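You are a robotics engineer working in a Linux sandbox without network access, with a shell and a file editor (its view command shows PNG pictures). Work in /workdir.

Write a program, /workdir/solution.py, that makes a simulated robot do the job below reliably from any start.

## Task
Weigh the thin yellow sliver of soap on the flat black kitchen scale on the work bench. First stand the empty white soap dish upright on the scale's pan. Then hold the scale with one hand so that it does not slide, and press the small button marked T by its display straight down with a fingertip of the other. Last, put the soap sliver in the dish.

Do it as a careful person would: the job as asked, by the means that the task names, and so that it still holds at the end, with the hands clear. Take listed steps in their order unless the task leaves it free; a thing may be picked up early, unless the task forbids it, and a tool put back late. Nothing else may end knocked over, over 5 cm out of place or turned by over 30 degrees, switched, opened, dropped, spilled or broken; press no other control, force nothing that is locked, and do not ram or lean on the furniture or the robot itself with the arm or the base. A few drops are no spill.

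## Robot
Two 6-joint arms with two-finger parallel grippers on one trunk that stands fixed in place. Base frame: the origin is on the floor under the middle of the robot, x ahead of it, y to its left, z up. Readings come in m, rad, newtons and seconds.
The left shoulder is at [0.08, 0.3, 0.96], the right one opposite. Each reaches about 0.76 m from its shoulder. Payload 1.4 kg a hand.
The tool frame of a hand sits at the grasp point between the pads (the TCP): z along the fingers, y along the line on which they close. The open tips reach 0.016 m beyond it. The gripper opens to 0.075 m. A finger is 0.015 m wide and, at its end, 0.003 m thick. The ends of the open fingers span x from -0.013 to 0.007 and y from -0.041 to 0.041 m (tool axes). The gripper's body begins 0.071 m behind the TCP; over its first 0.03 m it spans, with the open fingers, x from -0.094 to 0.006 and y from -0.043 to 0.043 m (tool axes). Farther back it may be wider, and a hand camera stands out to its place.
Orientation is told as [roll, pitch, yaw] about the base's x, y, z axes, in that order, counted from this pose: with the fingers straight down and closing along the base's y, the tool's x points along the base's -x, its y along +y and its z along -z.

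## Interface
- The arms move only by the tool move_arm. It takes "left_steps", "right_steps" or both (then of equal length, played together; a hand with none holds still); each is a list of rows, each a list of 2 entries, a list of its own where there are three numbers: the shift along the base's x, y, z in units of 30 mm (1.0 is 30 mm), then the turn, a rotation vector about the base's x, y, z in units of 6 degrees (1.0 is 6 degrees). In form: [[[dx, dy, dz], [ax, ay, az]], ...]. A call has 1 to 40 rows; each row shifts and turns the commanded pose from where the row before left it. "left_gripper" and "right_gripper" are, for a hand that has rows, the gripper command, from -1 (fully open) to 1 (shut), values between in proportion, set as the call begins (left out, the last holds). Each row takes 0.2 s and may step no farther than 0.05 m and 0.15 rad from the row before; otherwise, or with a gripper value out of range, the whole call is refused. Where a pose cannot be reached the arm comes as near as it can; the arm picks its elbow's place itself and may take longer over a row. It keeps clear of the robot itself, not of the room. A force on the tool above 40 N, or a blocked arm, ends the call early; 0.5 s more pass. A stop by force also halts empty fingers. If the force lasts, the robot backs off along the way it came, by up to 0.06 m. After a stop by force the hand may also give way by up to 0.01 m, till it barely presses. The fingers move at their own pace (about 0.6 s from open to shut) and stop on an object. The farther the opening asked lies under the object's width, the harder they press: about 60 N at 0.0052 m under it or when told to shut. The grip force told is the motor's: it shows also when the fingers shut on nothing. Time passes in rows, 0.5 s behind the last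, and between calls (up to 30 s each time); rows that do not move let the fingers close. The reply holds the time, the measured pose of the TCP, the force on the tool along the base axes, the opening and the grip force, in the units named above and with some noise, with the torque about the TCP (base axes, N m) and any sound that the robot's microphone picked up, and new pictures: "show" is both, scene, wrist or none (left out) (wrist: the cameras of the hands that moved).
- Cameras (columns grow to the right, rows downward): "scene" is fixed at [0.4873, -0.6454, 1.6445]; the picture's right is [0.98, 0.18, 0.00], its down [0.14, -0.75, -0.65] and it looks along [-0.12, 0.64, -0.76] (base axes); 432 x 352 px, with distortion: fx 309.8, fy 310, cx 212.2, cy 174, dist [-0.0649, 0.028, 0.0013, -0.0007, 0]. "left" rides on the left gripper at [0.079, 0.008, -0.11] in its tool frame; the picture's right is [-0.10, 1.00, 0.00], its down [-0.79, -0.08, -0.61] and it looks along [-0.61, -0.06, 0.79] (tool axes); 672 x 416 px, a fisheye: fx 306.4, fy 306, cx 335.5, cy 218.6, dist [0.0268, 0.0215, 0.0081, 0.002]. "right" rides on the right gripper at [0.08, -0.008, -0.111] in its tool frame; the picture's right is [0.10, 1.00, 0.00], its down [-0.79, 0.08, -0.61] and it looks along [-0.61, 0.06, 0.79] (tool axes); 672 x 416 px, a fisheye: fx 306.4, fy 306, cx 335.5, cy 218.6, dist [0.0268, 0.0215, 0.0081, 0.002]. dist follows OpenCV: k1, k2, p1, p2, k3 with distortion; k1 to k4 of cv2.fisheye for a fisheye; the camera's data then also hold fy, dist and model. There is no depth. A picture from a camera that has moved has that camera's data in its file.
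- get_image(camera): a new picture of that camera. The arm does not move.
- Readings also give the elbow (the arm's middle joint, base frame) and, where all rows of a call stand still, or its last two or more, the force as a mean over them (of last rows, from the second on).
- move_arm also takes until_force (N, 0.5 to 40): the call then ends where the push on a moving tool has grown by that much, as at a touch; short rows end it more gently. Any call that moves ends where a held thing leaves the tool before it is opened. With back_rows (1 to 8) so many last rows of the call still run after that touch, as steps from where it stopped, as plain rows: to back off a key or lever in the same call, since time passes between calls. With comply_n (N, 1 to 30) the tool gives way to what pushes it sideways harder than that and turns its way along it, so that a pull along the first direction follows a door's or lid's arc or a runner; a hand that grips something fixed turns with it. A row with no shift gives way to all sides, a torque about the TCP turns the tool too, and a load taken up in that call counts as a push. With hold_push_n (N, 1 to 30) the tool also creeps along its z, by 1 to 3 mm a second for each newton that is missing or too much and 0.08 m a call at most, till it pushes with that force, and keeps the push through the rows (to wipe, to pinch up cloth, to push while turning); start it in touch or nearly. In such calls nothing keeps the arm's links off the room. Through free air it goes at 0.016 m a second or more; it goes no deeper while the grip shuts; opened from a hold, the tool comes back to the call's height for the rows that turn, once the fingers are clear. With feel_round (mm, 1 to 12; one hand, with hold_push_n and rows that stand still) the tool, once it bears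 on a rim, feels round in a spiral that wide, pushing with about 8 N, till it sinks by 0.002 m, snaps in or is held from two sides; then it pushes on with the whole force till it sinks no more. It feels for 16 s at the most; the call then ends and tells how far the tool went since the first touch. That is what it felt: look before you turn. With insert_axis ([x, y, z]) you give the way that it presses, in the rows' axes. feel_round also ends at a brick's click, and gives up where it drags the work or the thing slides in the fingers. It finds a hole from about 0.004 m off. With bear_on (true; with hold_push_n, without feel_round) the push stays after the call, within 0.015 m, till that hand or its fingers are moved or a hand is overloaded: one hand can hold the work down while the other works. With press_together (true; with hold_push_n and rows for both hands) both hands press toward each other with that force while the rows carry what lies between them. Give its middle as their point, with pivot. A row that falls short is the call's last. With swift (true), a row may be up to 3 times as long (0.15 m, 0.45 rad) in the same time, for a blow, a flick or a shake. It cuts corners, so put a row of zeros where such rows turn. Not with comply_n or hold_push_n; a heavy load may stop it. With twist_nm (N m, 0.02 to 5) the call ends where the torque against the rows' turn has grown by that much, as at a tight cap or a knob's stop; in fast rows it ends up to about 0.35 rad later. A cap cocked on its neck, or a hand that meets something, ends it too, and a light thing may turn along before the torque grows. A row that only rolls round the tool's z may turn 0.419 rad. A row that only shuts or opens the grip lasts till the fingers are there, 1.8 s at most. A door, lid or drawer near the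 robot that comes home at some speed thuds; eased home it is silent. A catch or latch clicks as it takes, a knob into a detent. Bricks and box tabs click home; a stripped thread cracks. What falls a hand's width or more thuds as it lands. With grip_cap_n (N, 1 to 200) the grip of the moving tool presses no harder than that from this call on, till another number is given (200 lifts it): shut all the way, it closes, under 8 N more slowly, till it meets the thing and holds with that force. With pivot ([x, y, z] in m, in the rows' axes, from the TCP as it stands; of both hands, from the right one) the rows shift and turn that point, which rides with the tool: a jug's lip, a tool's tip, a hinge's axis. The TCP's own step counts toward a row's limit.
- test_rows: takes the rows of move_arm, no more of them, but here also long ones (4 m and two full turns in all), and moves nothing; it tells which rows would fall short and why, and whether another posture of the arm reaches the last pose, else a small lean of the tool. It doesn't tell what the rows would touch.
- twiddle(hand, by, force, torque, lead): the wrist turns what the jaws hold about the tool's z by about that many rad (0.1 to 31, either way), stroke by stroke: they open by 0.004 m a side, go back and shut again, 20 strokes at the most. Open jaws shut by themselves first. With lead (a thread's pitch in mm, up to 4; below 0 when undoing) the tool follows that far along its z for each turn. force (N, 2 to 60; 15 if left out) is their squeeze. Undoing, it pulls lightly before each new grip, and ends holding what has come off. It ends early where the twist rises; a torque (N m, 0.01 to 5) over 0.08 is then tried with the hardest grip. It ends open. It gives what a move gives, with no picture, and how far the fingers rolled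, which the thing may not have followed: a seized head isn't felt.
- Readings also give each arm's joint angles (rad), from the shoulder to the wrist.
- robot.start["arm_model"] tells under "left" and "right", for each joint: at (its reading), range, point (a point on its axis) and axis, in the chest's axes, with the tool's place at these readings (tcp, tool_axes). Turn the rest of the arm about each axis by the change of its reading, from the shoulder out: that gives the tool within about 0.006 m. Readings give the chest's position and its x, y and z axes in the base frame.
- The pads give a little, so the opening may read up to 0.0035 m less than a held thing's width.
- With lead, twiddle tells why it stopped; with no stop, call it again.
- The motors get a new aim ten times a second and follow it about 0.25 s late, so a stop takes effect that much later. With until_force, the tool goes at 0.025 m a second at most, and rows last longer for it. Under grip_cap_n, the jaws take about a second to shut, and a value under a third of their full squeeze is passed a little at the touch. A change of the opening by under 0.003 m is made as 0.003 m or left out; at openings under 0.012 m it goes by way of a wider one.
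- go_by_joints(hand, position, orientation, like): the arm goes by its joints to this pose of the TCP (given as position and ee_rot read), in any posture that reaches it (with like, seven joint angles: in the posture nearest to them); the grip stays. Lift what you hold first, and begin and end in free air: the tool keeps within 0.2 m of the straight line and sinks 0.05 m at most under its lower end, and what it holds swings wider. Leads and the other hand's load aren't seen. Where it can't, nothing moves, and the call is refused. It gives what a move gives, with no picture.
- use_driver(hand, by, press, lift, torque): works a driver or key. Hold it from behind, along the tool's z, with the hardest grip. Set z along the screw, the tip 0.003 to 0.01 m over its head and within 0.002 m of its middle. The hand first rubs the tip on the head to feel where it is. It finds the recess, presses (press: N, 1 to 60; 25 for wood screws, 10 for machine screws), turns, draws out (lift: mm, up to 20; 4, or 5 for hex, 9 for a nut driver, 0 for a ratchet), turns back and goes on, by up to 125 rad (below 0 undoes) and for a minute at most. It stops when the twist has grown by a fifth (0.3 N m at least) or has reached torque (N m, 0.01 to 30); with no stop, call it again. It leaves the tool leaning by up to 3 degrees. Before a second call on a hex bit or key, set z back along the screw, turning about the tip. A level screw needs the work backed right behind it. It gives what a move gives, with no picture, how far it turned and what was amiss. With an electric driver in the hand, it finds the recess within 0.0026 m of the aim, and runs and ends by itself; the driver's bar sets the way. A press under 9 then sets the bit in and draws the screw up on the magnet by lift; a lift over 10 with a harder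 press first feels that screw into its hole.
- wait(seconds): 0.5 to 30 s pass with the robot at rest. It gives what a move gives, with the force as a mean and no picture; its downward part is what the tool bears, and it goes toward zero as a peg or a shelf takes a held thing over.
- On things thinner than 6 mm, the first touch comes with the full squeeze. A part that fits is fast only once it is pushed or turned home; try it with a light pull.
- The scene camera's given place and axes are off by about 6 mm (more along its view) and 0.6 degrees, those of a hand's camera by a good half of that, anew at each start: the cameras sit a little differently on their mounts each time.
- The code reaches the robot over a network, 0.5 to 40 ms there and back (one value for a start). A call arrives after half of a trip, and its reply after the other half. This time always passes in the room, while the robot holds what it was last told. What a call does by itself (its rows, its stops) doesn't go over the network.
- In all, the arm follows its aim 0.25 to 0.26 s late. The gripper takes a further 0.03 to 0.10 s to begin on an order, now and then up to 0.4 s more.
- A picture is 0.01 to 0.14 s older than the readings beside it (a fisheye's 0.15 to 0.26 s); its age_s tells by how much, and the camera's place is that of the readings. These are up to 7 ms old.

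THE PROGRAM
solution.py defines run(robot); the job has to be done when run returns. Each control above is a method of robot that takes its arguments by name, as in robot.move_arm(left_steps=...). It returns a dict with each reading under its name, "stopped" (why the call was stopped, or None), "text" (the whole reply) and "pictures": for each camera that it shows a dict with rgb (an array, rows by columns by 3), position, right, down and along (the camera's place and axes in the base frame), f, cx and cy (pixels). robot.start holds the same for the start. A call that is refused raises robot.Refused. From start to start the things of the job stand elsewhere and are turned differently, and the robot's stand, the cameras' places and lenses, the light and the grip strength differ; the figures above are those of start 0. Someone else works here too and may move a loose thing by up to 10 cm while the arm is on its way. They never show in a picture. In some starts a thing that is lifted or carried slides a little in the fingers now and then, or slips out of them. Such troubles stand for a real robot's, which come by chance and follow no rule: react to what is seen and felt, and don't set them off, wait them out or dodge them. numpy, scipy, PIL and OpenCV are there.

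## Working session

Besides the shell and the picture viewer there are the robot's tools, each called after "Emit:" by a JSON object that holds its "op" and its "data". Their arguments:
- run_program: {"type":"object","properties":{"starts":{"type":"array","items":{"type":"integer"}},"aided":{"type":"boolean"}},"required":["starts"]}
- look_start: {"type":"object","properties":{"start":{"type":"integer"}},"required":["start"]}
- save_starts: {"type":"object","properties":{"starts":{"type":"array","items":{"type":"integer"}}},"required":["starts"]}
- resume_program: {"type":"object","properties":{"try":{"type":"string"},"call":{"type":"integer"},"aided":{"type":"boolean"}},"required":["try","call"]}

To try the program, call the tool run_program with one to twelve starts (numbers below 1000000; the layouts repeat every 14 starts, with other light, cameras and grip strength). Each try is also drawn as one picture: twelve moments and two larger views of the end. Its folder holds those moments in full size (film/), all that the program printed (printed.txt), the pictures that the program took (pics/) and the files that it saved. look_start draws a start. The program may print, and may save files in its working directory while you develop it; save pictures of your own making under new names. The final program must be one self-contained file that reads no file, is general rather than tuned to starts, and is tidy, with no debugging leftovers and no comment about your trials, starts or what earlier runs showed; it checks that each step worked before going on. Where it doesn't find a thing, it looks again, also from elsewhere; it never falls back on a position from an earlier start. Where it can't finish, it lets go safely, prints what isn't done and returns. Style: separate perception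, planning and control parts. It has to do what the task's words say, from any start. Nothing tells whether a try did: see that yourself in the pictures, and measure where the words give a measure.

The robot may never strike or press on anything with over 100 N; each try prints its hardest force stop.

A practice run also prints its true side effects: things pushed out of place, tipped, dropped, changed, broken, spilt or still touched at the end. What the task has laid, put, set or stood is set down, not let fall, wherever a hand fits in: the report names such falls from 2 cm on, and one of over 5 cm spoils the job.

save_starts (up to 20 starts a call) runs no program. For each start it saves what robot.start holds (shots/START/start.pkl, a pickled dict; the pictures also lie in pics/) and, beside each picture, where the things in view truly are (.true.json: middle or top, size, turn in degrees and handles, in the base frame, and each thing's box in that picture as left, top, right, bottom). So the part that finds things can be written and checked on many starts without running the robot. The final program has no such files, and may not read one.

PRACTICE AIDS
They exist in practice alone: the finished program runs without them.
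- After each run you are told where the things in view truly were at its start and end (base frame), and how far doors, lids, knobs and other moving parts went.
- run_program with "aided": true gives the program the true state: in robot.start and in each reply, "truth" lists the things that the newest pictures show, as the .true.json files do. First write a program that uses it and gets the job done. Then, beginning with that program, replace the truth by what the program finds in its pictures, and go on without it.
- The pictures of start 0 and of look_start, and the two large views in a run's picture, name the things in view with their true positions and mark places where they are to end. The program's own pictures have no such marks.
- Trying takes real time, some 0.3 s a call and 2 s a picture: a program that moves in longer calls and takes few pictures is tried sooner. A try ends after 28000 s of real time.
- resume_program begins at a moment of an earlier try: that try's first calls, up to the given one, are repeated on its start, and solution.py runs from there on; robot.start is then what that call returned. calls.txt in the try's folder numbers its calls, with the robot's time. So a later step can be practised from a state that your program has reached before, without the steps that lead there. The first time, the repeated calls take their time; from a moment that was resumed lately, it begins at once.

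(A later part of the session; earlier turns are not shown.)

View /workdir/dev/m0.png

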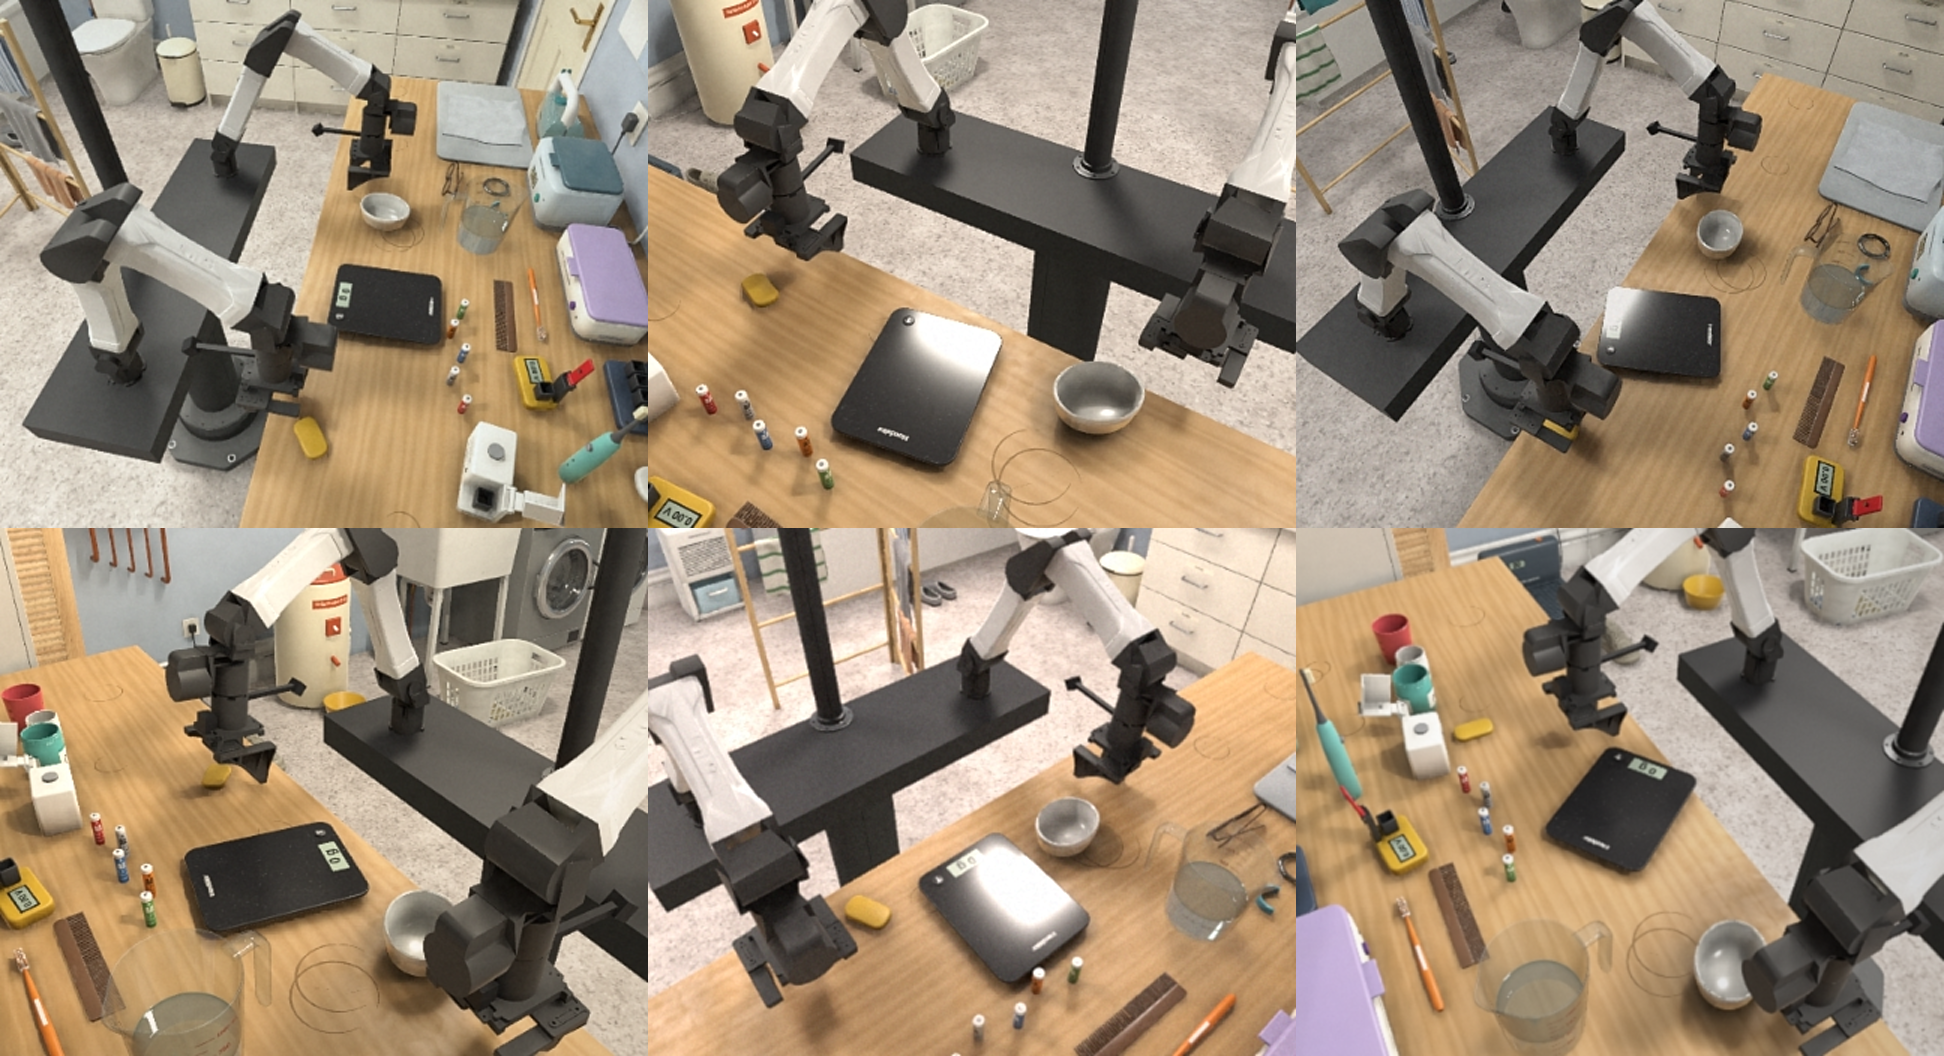

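View /workdir/dev/m1.png

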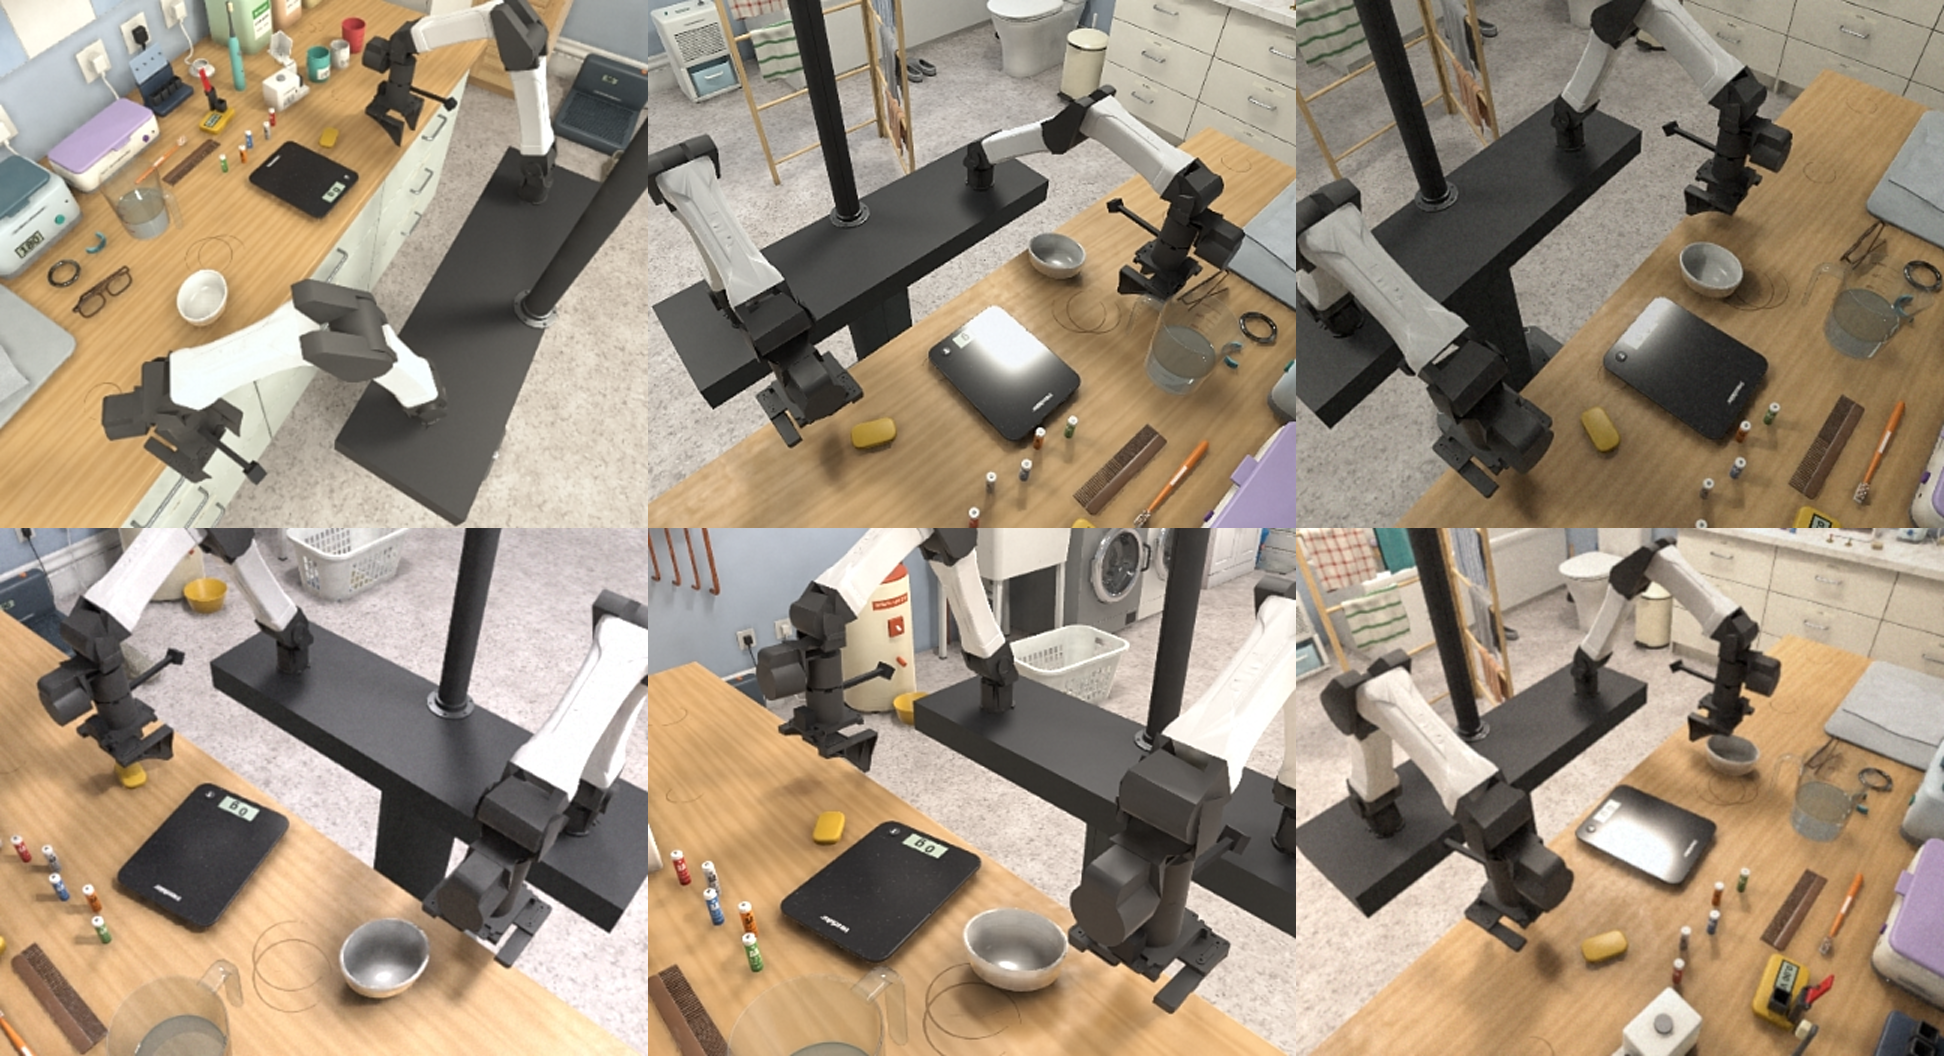

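View /workdir/dev/m2.png

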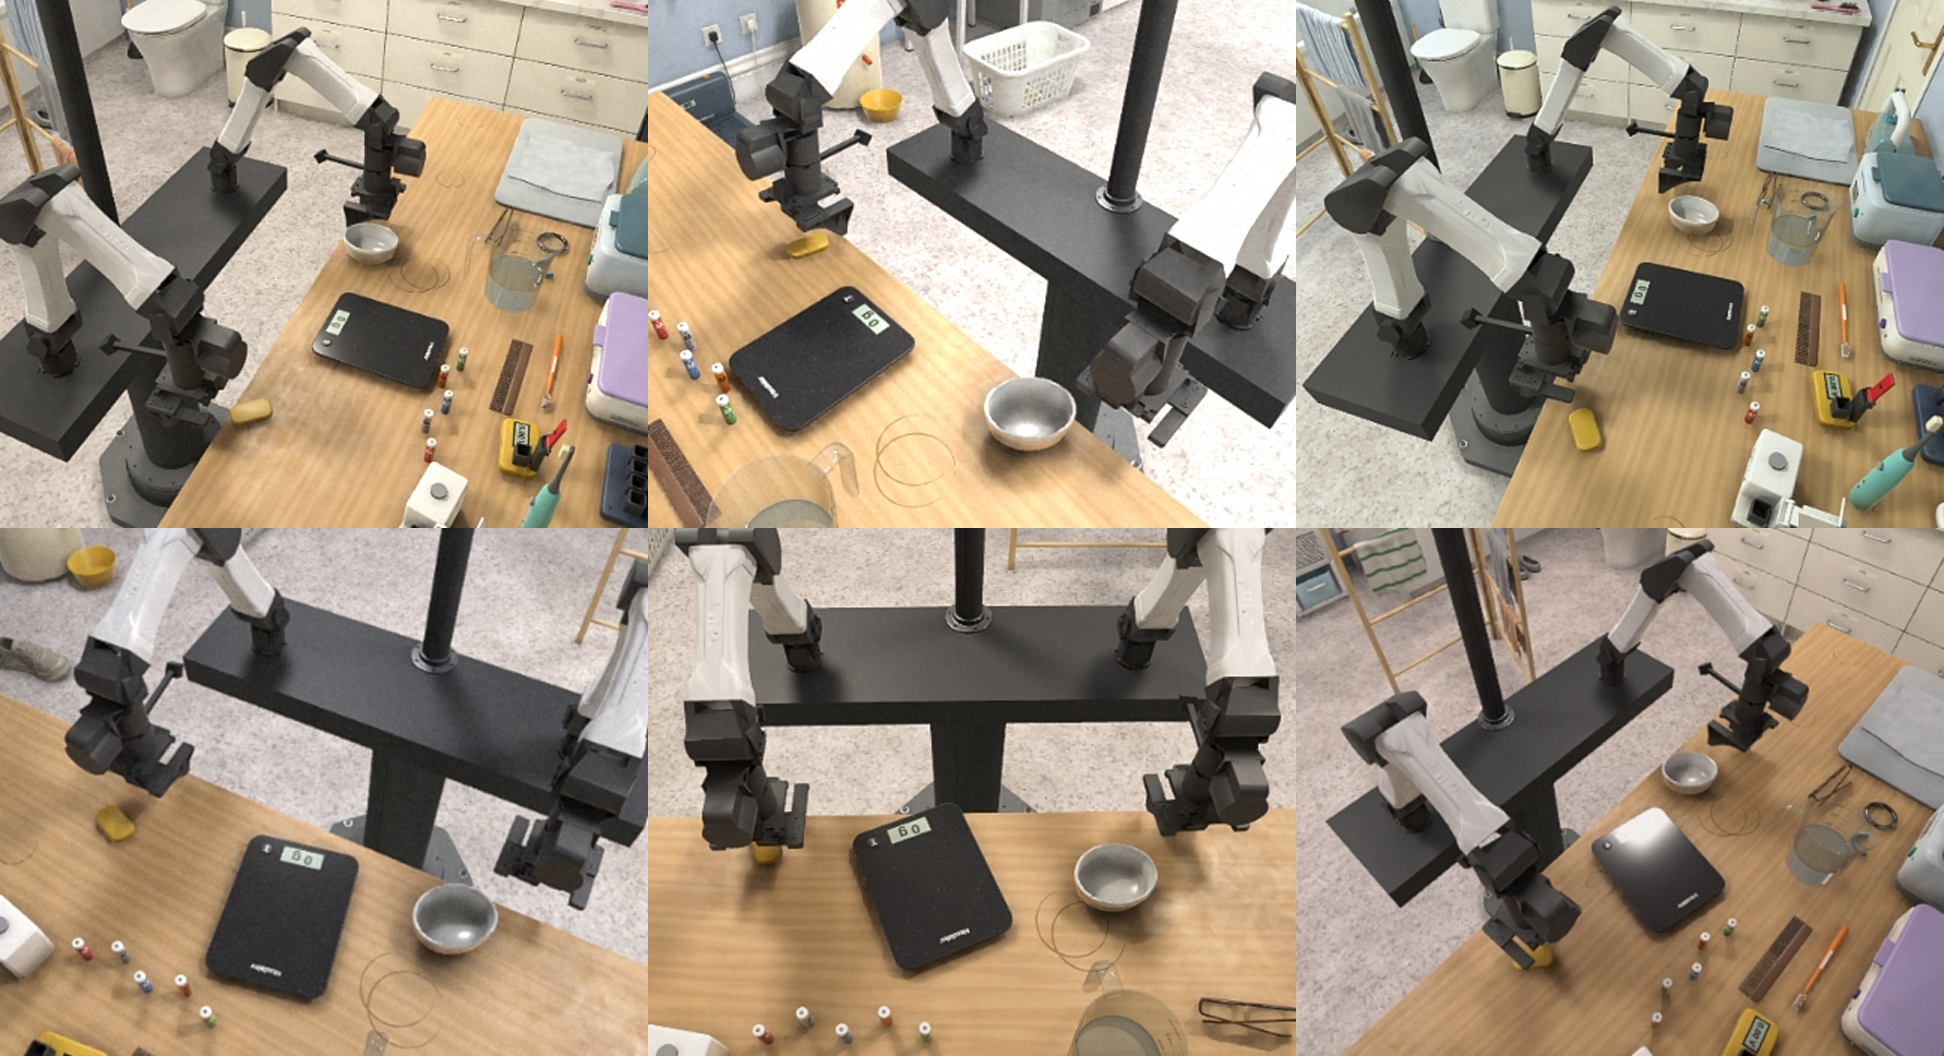

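```bash
cd /workdir; cat > dev/kin.py <<'E'
import numpy as np, pickle
from scipy.spatial.transform import Rotation as Ro
from scipy.optimize import least_squares
R0=np.diag([-1.,1,-1])
def fk(m,q,chest=np.array([0,0,0.96])):
    R=np.eye(3);t=np.zeros(3)
    for i in range(7):
        a=np.array(m['axis'][i]);
        if np.linalg.norm(a)<.5: continue
        p=np.array(m['point'][i]);Ri=Ro.from_rotvec(a/np.linalg.norm(a)*(q[i]-m['at'][i])).as_matrix()
        t=t+R@(p-Ri@p);R=R@Ri
    return R@np.array(m['tcp'])+t+chest, R@np.array(m['tool_axes']).T
def ik(m,p,R,q0=None):
    idx=[0,1,3,4,5,6];rg=np.array(m['range'])[idx]
    q0=np.array(m['at'] if q0 is None else q0)
    def f(x):
        q=q0.copy();q[idx]=x;pp,RR=fk(m,q)
        return np.r_[pp-p,0.2*Ro.from_matrix(RR@R.T).as_rotvec()]
    r=least_squares(f,q0[idx],bounds=(rg[:,0],rg[:,1]))
    q=q0.copy();q[idx]=r.x
    return q,np.linalg.norm(r.fun)
def rot(r,p,y): return Ro.from_euler('xyz',[r,p,y],degrees=True).as_matrix()@R0
if __name__=='__main__':
    s=pickle.load(open('shots/0/start.pkl','rb'));m=s['arm_model']['left']
    for yaw in(0,-45,-90,45,90):
      print('yaw',yaw)
      for z in(0.87,0.95,1.0,1.05,1.1,1.15,1.2):
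        print(z,[ 'ok' if ik(m,np.array([x,y,z]),rot(0,0,yaw))[1]<1e-3 else '--' for y in (0.3,0,-0.1) for x in(0.25,0.35,0.45,0.55,0.6)])
E
python3 dev/kin.py
python3 -c "
import pickle,numpy as np,cv2
P=[pickle.load(open(f'shots/{s}/start.pkl','rb'))['pictures'] for s in (3,4,7,8)]
cv2.imwrite('dev/w.png',np.vstack([np.hstack([p['left']['rgb'],p['right']['rgb']]) for p in P[:3]])[...,::-1])
"
```

```text
yaw 0
0.87 ['ok', 'ok', 'ok', '--', '--', 'ok', 'ok', '--', '--', '--', 'ok', '--', '--', '--', '--']
0.95 ['ok', 'ok', 'ok', '--', '--', 'ok', 'ok', '--', '--', '--', 'ok', '--', '--', '--', '--']
1.0 ['ok', 'ok', '--', '--', '--', 'ok', '--', '--', '--', '--', '--', '--', '--', '--', '--']
1.05 ['--', '--', '--', '--', '--', '--', '--', '--', '--', '--', '--', '--', '--', '--', '--']
1.1 ['--', '--', '--', '--', '--', '--', '--', '--', '--', '--', '--', '--', '--', '--', '--']
1.15 ['--', '--', '--', '--', '--', '--', '--', '--', '--', '--', '--', '--', '--', '--', '--']
1.2 ['--', '--', '--', '--', '--', '--', '--', '--', '--', '--', '--', '--', '--', '--', '--']
yaw -45
0.87 ['ok', 'ok', 'ok', '--', '--', 'ok', 'ok', '--', '--', '--', 'ok', '--', '--', '--', '--']
0.95 ['ok', 'ok', 'ok', '--', '--', 'ok', 'ok', '--', '--', '--', '--', '--', '--', '--', '--']
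1.0 ['ok', 'ok', '--', '--', '--', 'ok', '--', '--', '--', '--', '--', '--', '--', '--', '--']
1.05 ['--', '--', '--', '--', '--', '--', '--', '--', '--', '--', '--', '--', '--', '--', '--']
1.1 ['--', '--', '--', '--', '--', '--', '--', '--', '--', '--', '--', '--', '--', '--', '--']
1.15 ['--', '--', '--', '--', '--', '--', '--', '--', '--', '--', '--', '--', '--', '--', '--']
1.2 ['--', '--', '--', '--', '--', '--', '--', '--', '--', '--', '--', '--', '--', '--', '--']
yaw -90
0.87 ['ok', 'ok', 'ok', 'ok', '--', 'ok', 'ok', '--', '--', '--', 'ok', '--', '--', '--', '--']
0.95 ['ok', 'ok', 'ok', '--', '--', 'ok', 'ok', '--', '--', '--', '--', '--', '--', '--', '--']
1.0 ['ok', 'ok', 'ok', '--', '--', 'ok', '--', '--', '--', '--', '--', '--', '--', '--', '--']
1.05 ['--', '--', '--', '--', '--', '--', '--', '--', '--', '--', '--', '--', '--', '--', '--']
1.1 ['--', '--', '--', '--', '--', '--', '--', '--', '--', '--', '--', '--', '--', '--', '--']
1.15 ['--', '--', '--', '--', '--', '--', '--', '--', '--', '--', '--', '--', '--', '--', '--']
1.2 ['--', '--', '--', '--', '--', '--', '--', '--', '--', '--', '--', '--', '--', '--', '--']
yaw 45
0.87 ['ok', 'ok', 'ok', '--', '--', 'ok', 'ok', 'ok', '--', '--', 'ok', 'ok', '--', '--', '--']
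0.95 ['ok', 'ok', 'ok', '--', '--', 'ok', 'ok', '--', '--', '--', 'ok', '--', '--', '--', '--']
1.0 ['ok', 'ok', '--', '--', '--', 'ok', '--', '--', '--', '--', '--', '--', '--', '--', '--']
1.05 ['--', '--', '--', '--', '--', '--', '--', '--', '--', '--', '--', '--', '--', '--', '--']
1.1 ['--', '--', '--', '--', '--', '--', '--', '--', '--', '--', '--', '--', '--', '--', '--']
1.15 ['--', '--', '--', '--', '--', '--', '--', '--', '--', '--', '--', '--', '--', '--', '--']
1.2 ['--', '--', '--', '--', '--', '--', '--', '--', '--', '--', '--', '--', '--', '--', '--']
yaw 90
0.87 ['ok', 'ok', 'ok', 'ok', '--', '--', '--', '--', '--', '--', '--', '--', '--', '--', '--']
0.95 ['ok', 'ok', 'ok', '--', '--', '--', '--', '--', '--', '--', '--', '--', '--', '--', '--']
1.0 ['ok', 'ok', 'ok', '--', '--', '--', '--', '--', '--', '--', '--', '--', '--', '--', '--']
1.05 ['--', '--', '--', '--', '--', '--', '--', '--', '--', '--', '--', '--', '--', '--', '--']
1.1 ['--', '--', '--', '--', '--', '--', '--', '--', '--', '--', '--', '--', '--', '--', '--']
1.15 ['--', '--', '--', '--', '--', '--', '--', '--', '--', '--', '--', '--', '--', '--', '--']
1.2 ['--', '--', '--', '--', '--', '--', '--', '--', '--', '--', '--', '--', '--', '--', '--']
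```

View /workdir/dev/w.png

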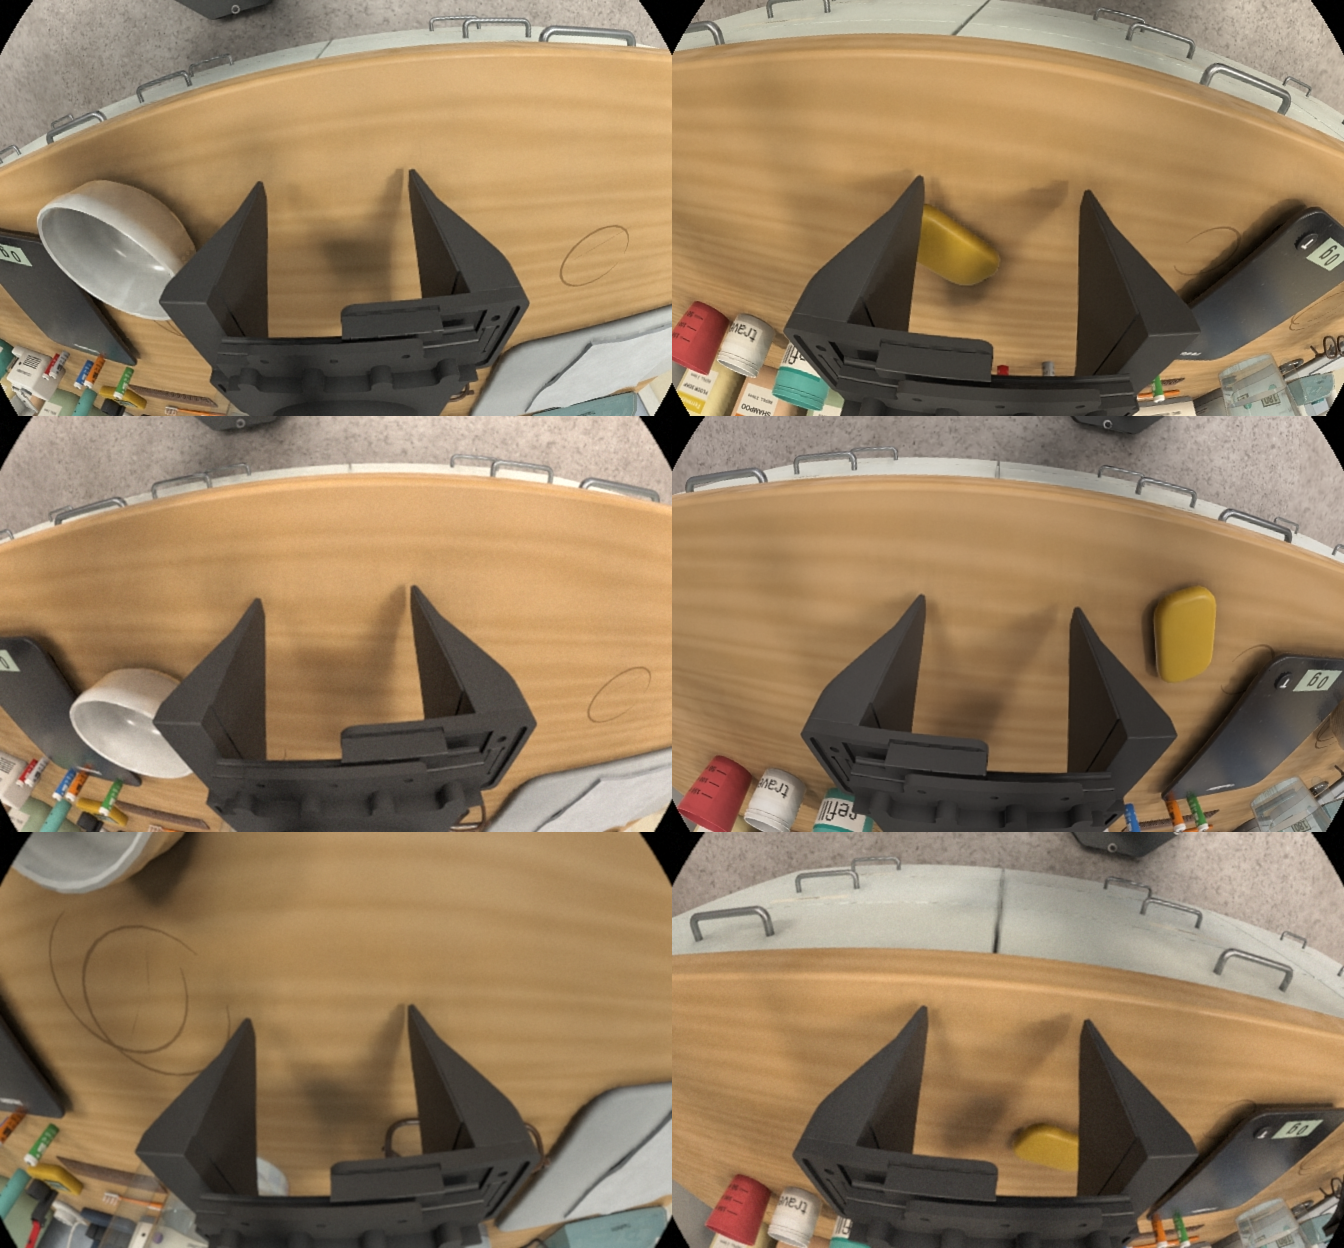

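```bash
cd /workdir; cat > dev/base.py <<'E'
import numpy as np, pickle
from scipy.spatial.transform import Rotation as Ro
R0=np.diag([-1.,1,-1])
def rot(r,p,y): return Ro.from_euler('xyz',[r,p,y],degrees=True).as_matrix()@R0
class X:
    def __init__(s,robot):
        s.r=robot;s.last=robot.start;s.log=[];s.cmd={h:s.pose(h) for h in('left','right')}
        s.rec('start',robot.start)
    def pose(s,h):
        return np.array(s.last[h+'_position']),Ro.from_euler('xyz',s.last[h+'_ee_rot']).as_matrix()@R0
    def rec(s,tag,rep):
        d=dict(rep);d['tag']=tag;d['cmd']={h:(c[0].copy(),c[1].copy()) for h,c in s.cmd.items()};s.log.append(d)
    def rows(s,h,p,R,step,n=None):
        p0,Rc=s.cmd[h];dp=np.array(p)-p0;dr=Ro.from_matrix(R@Rc.T).as_rotvec()
        k=max(1,int(np.ceil(np.linalg.norm(dp)/step)),int(np.ceil(np.linalg.norm(dr)/0.12)))
        if n is None: return k
        return [[list(dp/n/0.03),list(np.degrees(dr)/n/6)]]*n
    def go(s,tag,step=0.03,hold=0,**kw):
        T={h:kw.pop(h) for h in('left','right') if h in kw}
        n=min(40-hold,max(s.rows(h,*T[h],step) for h in T))
        a={h+'_steps':s.rows(h,*T[h],step,n)+[[[0,0,0],[0,0,0]]]*hold for h in T}
        rep=s.r.move_arm(**a,**kw);s.last=rep
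        for h in T:
            s.cmd[h]=(np.array(T[h][0],float),T[h][1]);p,R=s.pose(h)
            print(tag,h,'t',rep['clock'],'err mm',np.round((p-s.cmd[h][0])*1e3,1),'deg',np.round(np.degrees(Ro.from_matrix(R@T[h][1].T).as_rotvec()),1),'F',rep[h+'_ft_force'],'op',rep[h+'_opening'],rep[h+'_grip_force'],rep['stopped'])
        s.rec(tag,rep);return rep
    def pic(s,tag,c):
        rep=s.r.get_image(camera=c);s.rec(tag,rep);return rep
    def save(s): pickle.dump(s.log,open('log.pkl','wb'))
def truth(rep,name,key='centre'):
    for t in rep['truth']:
        if t['name']==name and key in t: return t
E
cat dev/base.py > solution.py; cat >> solution.py <<'E'
def run(robot):
    x=X(robot)
    print(type(robot.start['truth']), str(robot.start['truth'])[:600])
    try:
        L=lambda px,py,pz,r,p,y:(np.array([px,py,pz]),rot(r,p,y))
        M=lambda px,py,pz,r,p,y:(np.array([px,-py,pz]),rot(-r,p,-y))
        up={h:(x.cmd[h][0]+[0,0,0.1],x.cmd[h][1]) for h in x.cmd}
        rep=x.go('up',**up,show='both');print(rep['text']);print(list(rep))
        for i in range(3): x.go('zero',**up)
        rep=x.pic('img','left');print(rep['text'][:600]);print(list(rep))
        poses=[(0.30,0.25,1.0,0,0,-20),(0.36,0.08,0.98,0,0,-35),(0.36,0.08,0.93,0,0,-35),(0.42,0.05,1.0,0,-20,-35),(0.45,0.0,1.0,0,-30,-38),(0.40,0.05,1.05,0,-25,-35),(0.36,0.02,0.99,0,-10,0),(0.42,0.05,0.98,0,-15,-80),(0.50,-0.03,0.98,0,-45,-38),(0.33,0.1,1.0,0,0,-35)]
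        for h,F in(('left',L),('right',M)):
            for i,p in enumerate(poses):
                t=F(*p)
                if h=='right': t=(t[0]+[0,-0.06,0],t[1])
                x.go(f'{h}{i}',**{h:t},hold=2,show='wrist')
            x.go('home',**{h:F(0.25,0.35,1.0,0,0,0)},show='both',**{h+'_gripper':1})
    finally: x.save()
E
```

```text
(no output)
```

Emit:
{"op": "run_program", "data": {"starts": [0], "aided": true}}

```text
start 0: the program ran to its end; ended at 49 s after 27 calls; force stops 0; side effects: none; picture: runs/002_start0/film.png
truly, at the start (base frame, m): soap dish middle [0.493, 0.178, 0.883], turned -13.0 degrees; kitchen scale pan top [0.538, -0.07, 0.878], turned -90.0 degrees; kitchen scale middle [0.52, -0.07, 0.869], turned -90.0 degrees; kitchen scale tare button middle [0.434, -0.125, 0.879], slid to -0.0 (shut 0.0, open 0.002); soap sliver middle [0.422, -0.364, 0.866], turned 126.0 degrees; soap dish top [0.493, 0.178, 0.865], turned -13.0 degrees; folded glasses middle [0.66, 0.34, 0.881], turned -98.0 degrees; measuring jug middle [0.7, 0.15, 0.932], turned -170.0 degrees; rechargeable battery middle [0.65, -0.22, 0.885], turned 90.0 degrees; rechargeable battery middle [0.67, -0.27, 0.885], turned 90.0 degrees; gum shield middle [0.763, 0.256, 0.867], turned 110.0 degrees; pegs drawer middle [0.532, 0.57, 0.665], slid to 0.0 (shut 0.0, open 0.35); silver bangle middle [0.77, 0.35, 0.865], turned 90.0 degrees; rechargeable battery middle [0.67, -0.17, 0.885], turned 90.0 degrees; rechargeable battery middle [0.65, -0.12, 0.885], turned 90.0 degrees; dental drawer middle [0.532, -0.05, 0.665], slid to 0.0 (shut 0.0, open 0.35)
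truly, at the end (base frame, m): soap dish middle [0.493, 0.178, 0.883], turned -13.0 degrees; kitchen scale pan top [0.538, -0.07, 0.878], turned -90.0 degrees; kitchen scale middle [0.52, -0.07, 0.869], turned -90.0 degrees; kitchen scale tare button middle [0.434, -0.125, 0.879], slid to -0.0 (shut 0.0, open 0.002); soap sliver middle [0.422, -0.364, 0.866], turned 126.0 degrees; soap dish top [0.493, 0.178, 0.865], turned -13.0 degrees; folded glasses middle [0.66, 0.34, 0.881], turned -98.0 degrees; rechargeable battery middle [0.65, -0.22, 0.885], turned 90.0 degrees; rechargeable battery middle [0.67, -0.27, 0.885], turned 90.0 degrees
truly, parts that move: kitchen scale tare button slides from 0 (shut) to 2 (open) mm: -0 at the start, -0 to -0 on the way, -0 at the end; pegs drawer slides from 0 (shut) to 350 (open) mm: 0 at the start, 0 to 0 on the way, 0 at the end; dental drawer slides from 0 (shut) to 350 (open) mm: 0 at the start, 0 to 0 on the way, 0 at the end; alarm test button slides from 0 (shut) to 3 (open) mm: -0 at the start, -0 to -0 on the way, -0 at the end
0.7  0. ] F [-0.5, 0.0, -1.7] op 0.075 0.0 None
zero left t 3.6 err mm [-2.2 -0.4 -4.4] deg [ 0.   0.7 -0.1] F [-0.7, 0.5, -1.8] op 0.075 0.0 None
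zero right t 3.6 err mm [-0.7  0.1 -3.2] deg [-0.   0.6 -0. ] F [-1.4, -0.1, -1.8] op 0.075 0.1 None
taken
['stopped', 'text', 'taken', 'truth', 'pictures']
left0 left t 5.4 err mm [ 0.3 -0.6 -0.8] deg [0.1 0.2 0.5] F [3.5, -1.2, 2.1] op 0.075 0.1 None
left1 left t 7.7 err mm [1.6 2.4 2.1] deg [-0.3 -0.1 -0.2] F [-3.1, 3.3, -1.5] op 0.075 0.0 None
left2 left t 9.1 err mm [ 1.8  0.4 -0.4] deg [ 0.   0.3 -0.2] F [3.8, -2.4, 1.1] op 0.075 0.1 None
left3 left t 10.8 err mm [-1.9 -0.5 -7.9] deg [0.8 1.3 0.4] F [-0.9, -1.0, -2.4] op 0.075 0.2 None
left4 left t 12.1 err mm [-1.4  0.9  2.5] deg [-0.1 -0.   0.4] F [-4.6, 3.0, -1.4] op 0.075 0.1 None
left5 left t 13.7 err mm [ 0.6 -3.2 -2.9] deg [ 0.   0.1 -0.6] F [0.6, -1.7, -0.2] op 0.075 0.0 None
left6 left t 15.8 err mm [0.3 1.6 1.2] deg [-0.5 -0.3 -0.3] F [-2.2, 3.3, -2.3] op 0.075 0.1 None
left7 left t 19.2 err mm [-2.2 -0.1  2. ] deg [-0.1 -0.3 -0. ] F [-6.5, 2.4, -2.3] op 0.075 0.0 None
left8 left t 21.7 err mm [ 0.4  0.  -3.6] deg [ 0.3  0.7 -0.3] F [5.2, -4.2, 1.0] op 0.075 0.2 None
left9 left t 24.3 err mm [ 0.8 -1.  -3.3] deg [-0.2  0.3 -0.3] F [3.4, -3.1, 0.8] op 0.075 0.1 None
home left t 26.6 err mm [ 1.   3.  -0.6] deg [0.3 0.  0.3] F [2.6, 0.8, 0.8] op 0.0 46.1 None
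right0 right t 28.2 err mm [ 0.  -0.6 -3.8] deg [-0.2  0.5 -0.4] F [0.5, -0.3, -1.2] op 0.075 0.0 None
right1 right t 30.5 err mm [-0.3  0.3 -0.2] deg [ 0.2 -0.5  0.1] F [-3.9, -2.2, -1.4] op 0.075 0.0 None
right2 right t 31.9 err mm [1.5 2.1 3.2] deg [ 0.2 -0.5  0. ] F [0.9, 0.5, 1.9] op 0.075 0.1 None
right3 right t 33.6 err mm [-0.7 -0.2 -6.4] deg [-1.   1.  -0.2] F [-0.2, 1.2, -1.0] op 0.075 0.1 None
right4 right t 35.0 err mm [ 0.4 -4.3  1.1] deg [-0.6  0.  -0.2] F [-4.7, -1.9, -2.2] op 0.075 0.1 None
right5 right t 36.5 err mm [ 0.7  1.9 -3.3] deg [-0.   0.4  0.4] F [3.1, 1.7, 0.1] op 0.075 0.1 None
right6 right t 38.6 err mm [-0.2 -0.9  0.3] deg [0.1 0.  0. ] F [-2.2, -2.3, -2.9] op 0.075 0.1 None
right7 right t 42.0 err mm [-1.3  0.   2.1] deg [ 0.1 -0.5 -0.3] F [-4.4, -0.9, -1.9] op 0.075 0.0 None
right8 right t 44.5 err mm [ 0.  -2.  -3.9] deg [-0.2  0.8  0.2] F [2.7, 1.2, 0.4] op 0.075 0.1 None
right9 right t 47.1 err mm [1.5 3.5 0. ] deg [0.1 0.1 0.1] F [2.4, 1.4, -0.1] op 0.075 0.0 None
home right t 49.0 err mm [1.3 0.9 0.5] deg [-0.4  0.4 -0.1] F [4.2, 1.8, 1.7] op 0.0 46.3 None
```

```bash
cd /workdir; ls runs/002_start0 runs/002_start0/pics | head -30; head -c 3500 runs/002_start0/printed.txt; python3 -c "
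import pickle,numpy as np,cv2
L=pickle.load(open('runs/002_start0/log.pkl','rb'))
ims=[(d['tag'],d['pictures'][d['tag'][:-1]]['rgb']) for d in L if d['tag'][:-1] in('left','right')]
ims=[ims[i][1] for i in (0,1,3,4,5,8,11,13,17)]
cv2.imwrite('dev/w.png',np.vstack([np.hstack(ims[i:i+3]) for i in(0,3,6)])[...,::-1])
"
```

```text
runs/002_start0:
calls.txt
film
film.png
log.pkl
pics
printed.txt
solution.py

runs/002_start0/pics:
000_left.json
000_left.png
000_right.json
000_right.png
000_scene.json
000_scene.png
001_left.json
001_left.png
001_right.json
001_right.png
001_scene.json
001_scene.png
005_left.json
005_left.png
006_left.json
006_left.png
007_left.json
007_left.png
009_left.json
009_left.png
<class 'list'> [{'name': 'soap dish', 'centre': [0.493, 0.178, 0.883], 'size': [0.116, 0.09, 0.047], 'yaw': -13.0, 'tilt': 0, 'foot_top_z': [0.86, 0.907]}, {'name': 'kitchen scale pan', 'top': [0.538, -0.07, 0.878], 'size': [0.146, 0.14], 'yaw': -90.0}, {'name': 'kitchen scale', 'centre': [0.52, -0.07, 0.869], 'size': [0.17, 0.22, 0.018], 'yaw': -90.0, 'tilt': 0, 'foot_top_z': [0.86, 0.878]}, {'name': 'kitchen scale tare button', 'centre': [0.434, -0.125, 0.879], 'handles': [[0.434, -0.125, 0.881]], 'moves': 'slides', 'axis': [0.0, 0.0, -1.0], 'now': -0.0, 'shut_open': [0.0, 0.002]}, {'name': 'soap sliver', 
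up left t 1.4 err mm [-2.4 -0.4 -4.6] deg [ 0.   0.8 -0.1] F [-3.3, 0.4, -4.2] op 0.075 0.1 None
up right t 1.4 err mm [-1.  -0.1 -3.4] deg [-0.   0.7  0. ] F [0.1, 0.0, -2.6] op 0.075 0.1 None
clock: 1.4
left_position: [0.3948, 0.3024, 0.9809]
left_ee_rot: [0.007, 0.011, -0.001]
left_ft_force: [-3.3, 0.4, -4.2]
left_ft_torque: [0.03, -0.04, 0.02]
left_opening: 0.075
left_grip_force: 0.1
left_joint angles: [-0.003, 0.429, 0.0, 1.299, 1.424, 1.578, -0.005]
left_elbow: [0.19, 0.3, 1.1999]
right_position: [0.3065, -0.3, 0.981]
right_ee_rot: [-0.005, 0.004, 0.01]
right_ft_force: [0.1, 0.0, -2.6]
right_ft_torque: [-0.01, -0.06, -0.02]
right_opening: 0.075
right_grip_force: 0.1
right_joint angles: [0.005, 0.072, 0.0, 1.747, 1.325, 1.576, -0.005]
right_elbow: [0.099, -0.3001, 1.223]
left joints allow a turn about the tool's z of: [2.094, -2.094]
right joints allow a turn about the tool's z of: [2.094, -2.094]
chest position: [0.0001, -0.0002, 0.9599]
chest axes: [[1.0, 0.0, 0.0], [0.0, 1.0, 0.0], [0.0, 0.0, 1.0]]
['stopped', 'text', 'clock', 'left_position', 'left_ee_rot', 'left_ft_force', 'left_ft_torque', 'left_opening', 'left_grip_force', 'left_joint angles', 'left_elbow', 'right_position', 'right_ee_rot', 'right_ft_force', 'right_ft_torque', 'right_opening', 'right_grip_force', 'right_joint angles', 'right_elbow', "left joints allow a turn about the tool's z of", "right joints allow a turn about the tool's z of", 'chest position', 'chest axes', 'truth', 'pictures']
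zero left t 2.1 err mm [-2.3 -0.3 -4.4] deg [ 0.   0.8 -0.1] F [-1.3, 0.6, -1.7] op 0.075 0.1 None
zero right t 2.1 err mm [-0.8  0.1 -3.3] deg [-0.   0.7  0. ] F [-0.4, 0.2, -1.9] op 0.075 0.0 None
zero left t 2.9 err mm [-2.3 -0.4 -4.4] deg [ 0.   0.8 -0.1] F [-0.5, 1.3, -2.1] op 0.075 0.0 None
zero right t 2.9 err mm [-0.7  0.1 -3.2] deg [-0.   0.7  0. ] F [-0.5, 0.0, -1.7] op 0.075 0.0 None
zero left t 3.6 err mm [-2.2 -0.4 -4.4] deg [ 0.   0.7 -0.1] F [-0.7, 0.5, -1.8] op 0.075 0.0 None
zero right t 3.6 err mm [-0.7  0.1 -3.2] deg [-0.   0.6 -0. ] F [-1.4, -0.1, -1.8] op 0.075 0.1 None
taken
['stopped', 'text', 'taken', 'truth', 'pictures']
left0 left t 5.4 err mm [ 0.3 -0.6 -0.8] deg [0.1 0.2 0.5] F [3.5, -1.2, 2.1] op 0.075 0.1 None
left1 left t 7.7 err mm [1.6 2.4 2.1] deg [-0.3 -0.1 -0.2] F [-3.1, 3.3, -1.5] op 0.075 0.0 None
left2 left t 9.1 err mm [ 1.8  0.4 -0.4] deg [ 0.   0.3 -0.2] F [3.8, -2.4, 1.1] op 0.075 0.1 None
left3 left t 10.8 err mm [-1.9 -0.5 -7.9] deg [0.8 1.3 0.4] F [-0.9, -1.0, -2.4] op 0.075 0.2 None
left4 left t 12.1 err mm [-1.4  0.9  2.5] deg [-0.1 -0.   0.4] F [-4.6, 3.0, -1.4] op 0.075 0.1 None
left5 left t 13.7 err mm [ 0.6 -3.2 -2.9] deg [ 0.   0.1 -0.6] F [0.6, -1.7, -0.2] op 0.075 0.0 None
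left6 left t 15.8 err mm [0.3 1.6 1.2] deg [-0.5 -0.3 -0.3] F [-2.2, 3.3, -2.3] op 0.075 0.1 None
left7 left t 19.2 err mm [-2.2 -0.1  2. ] deg [-0.1 
```

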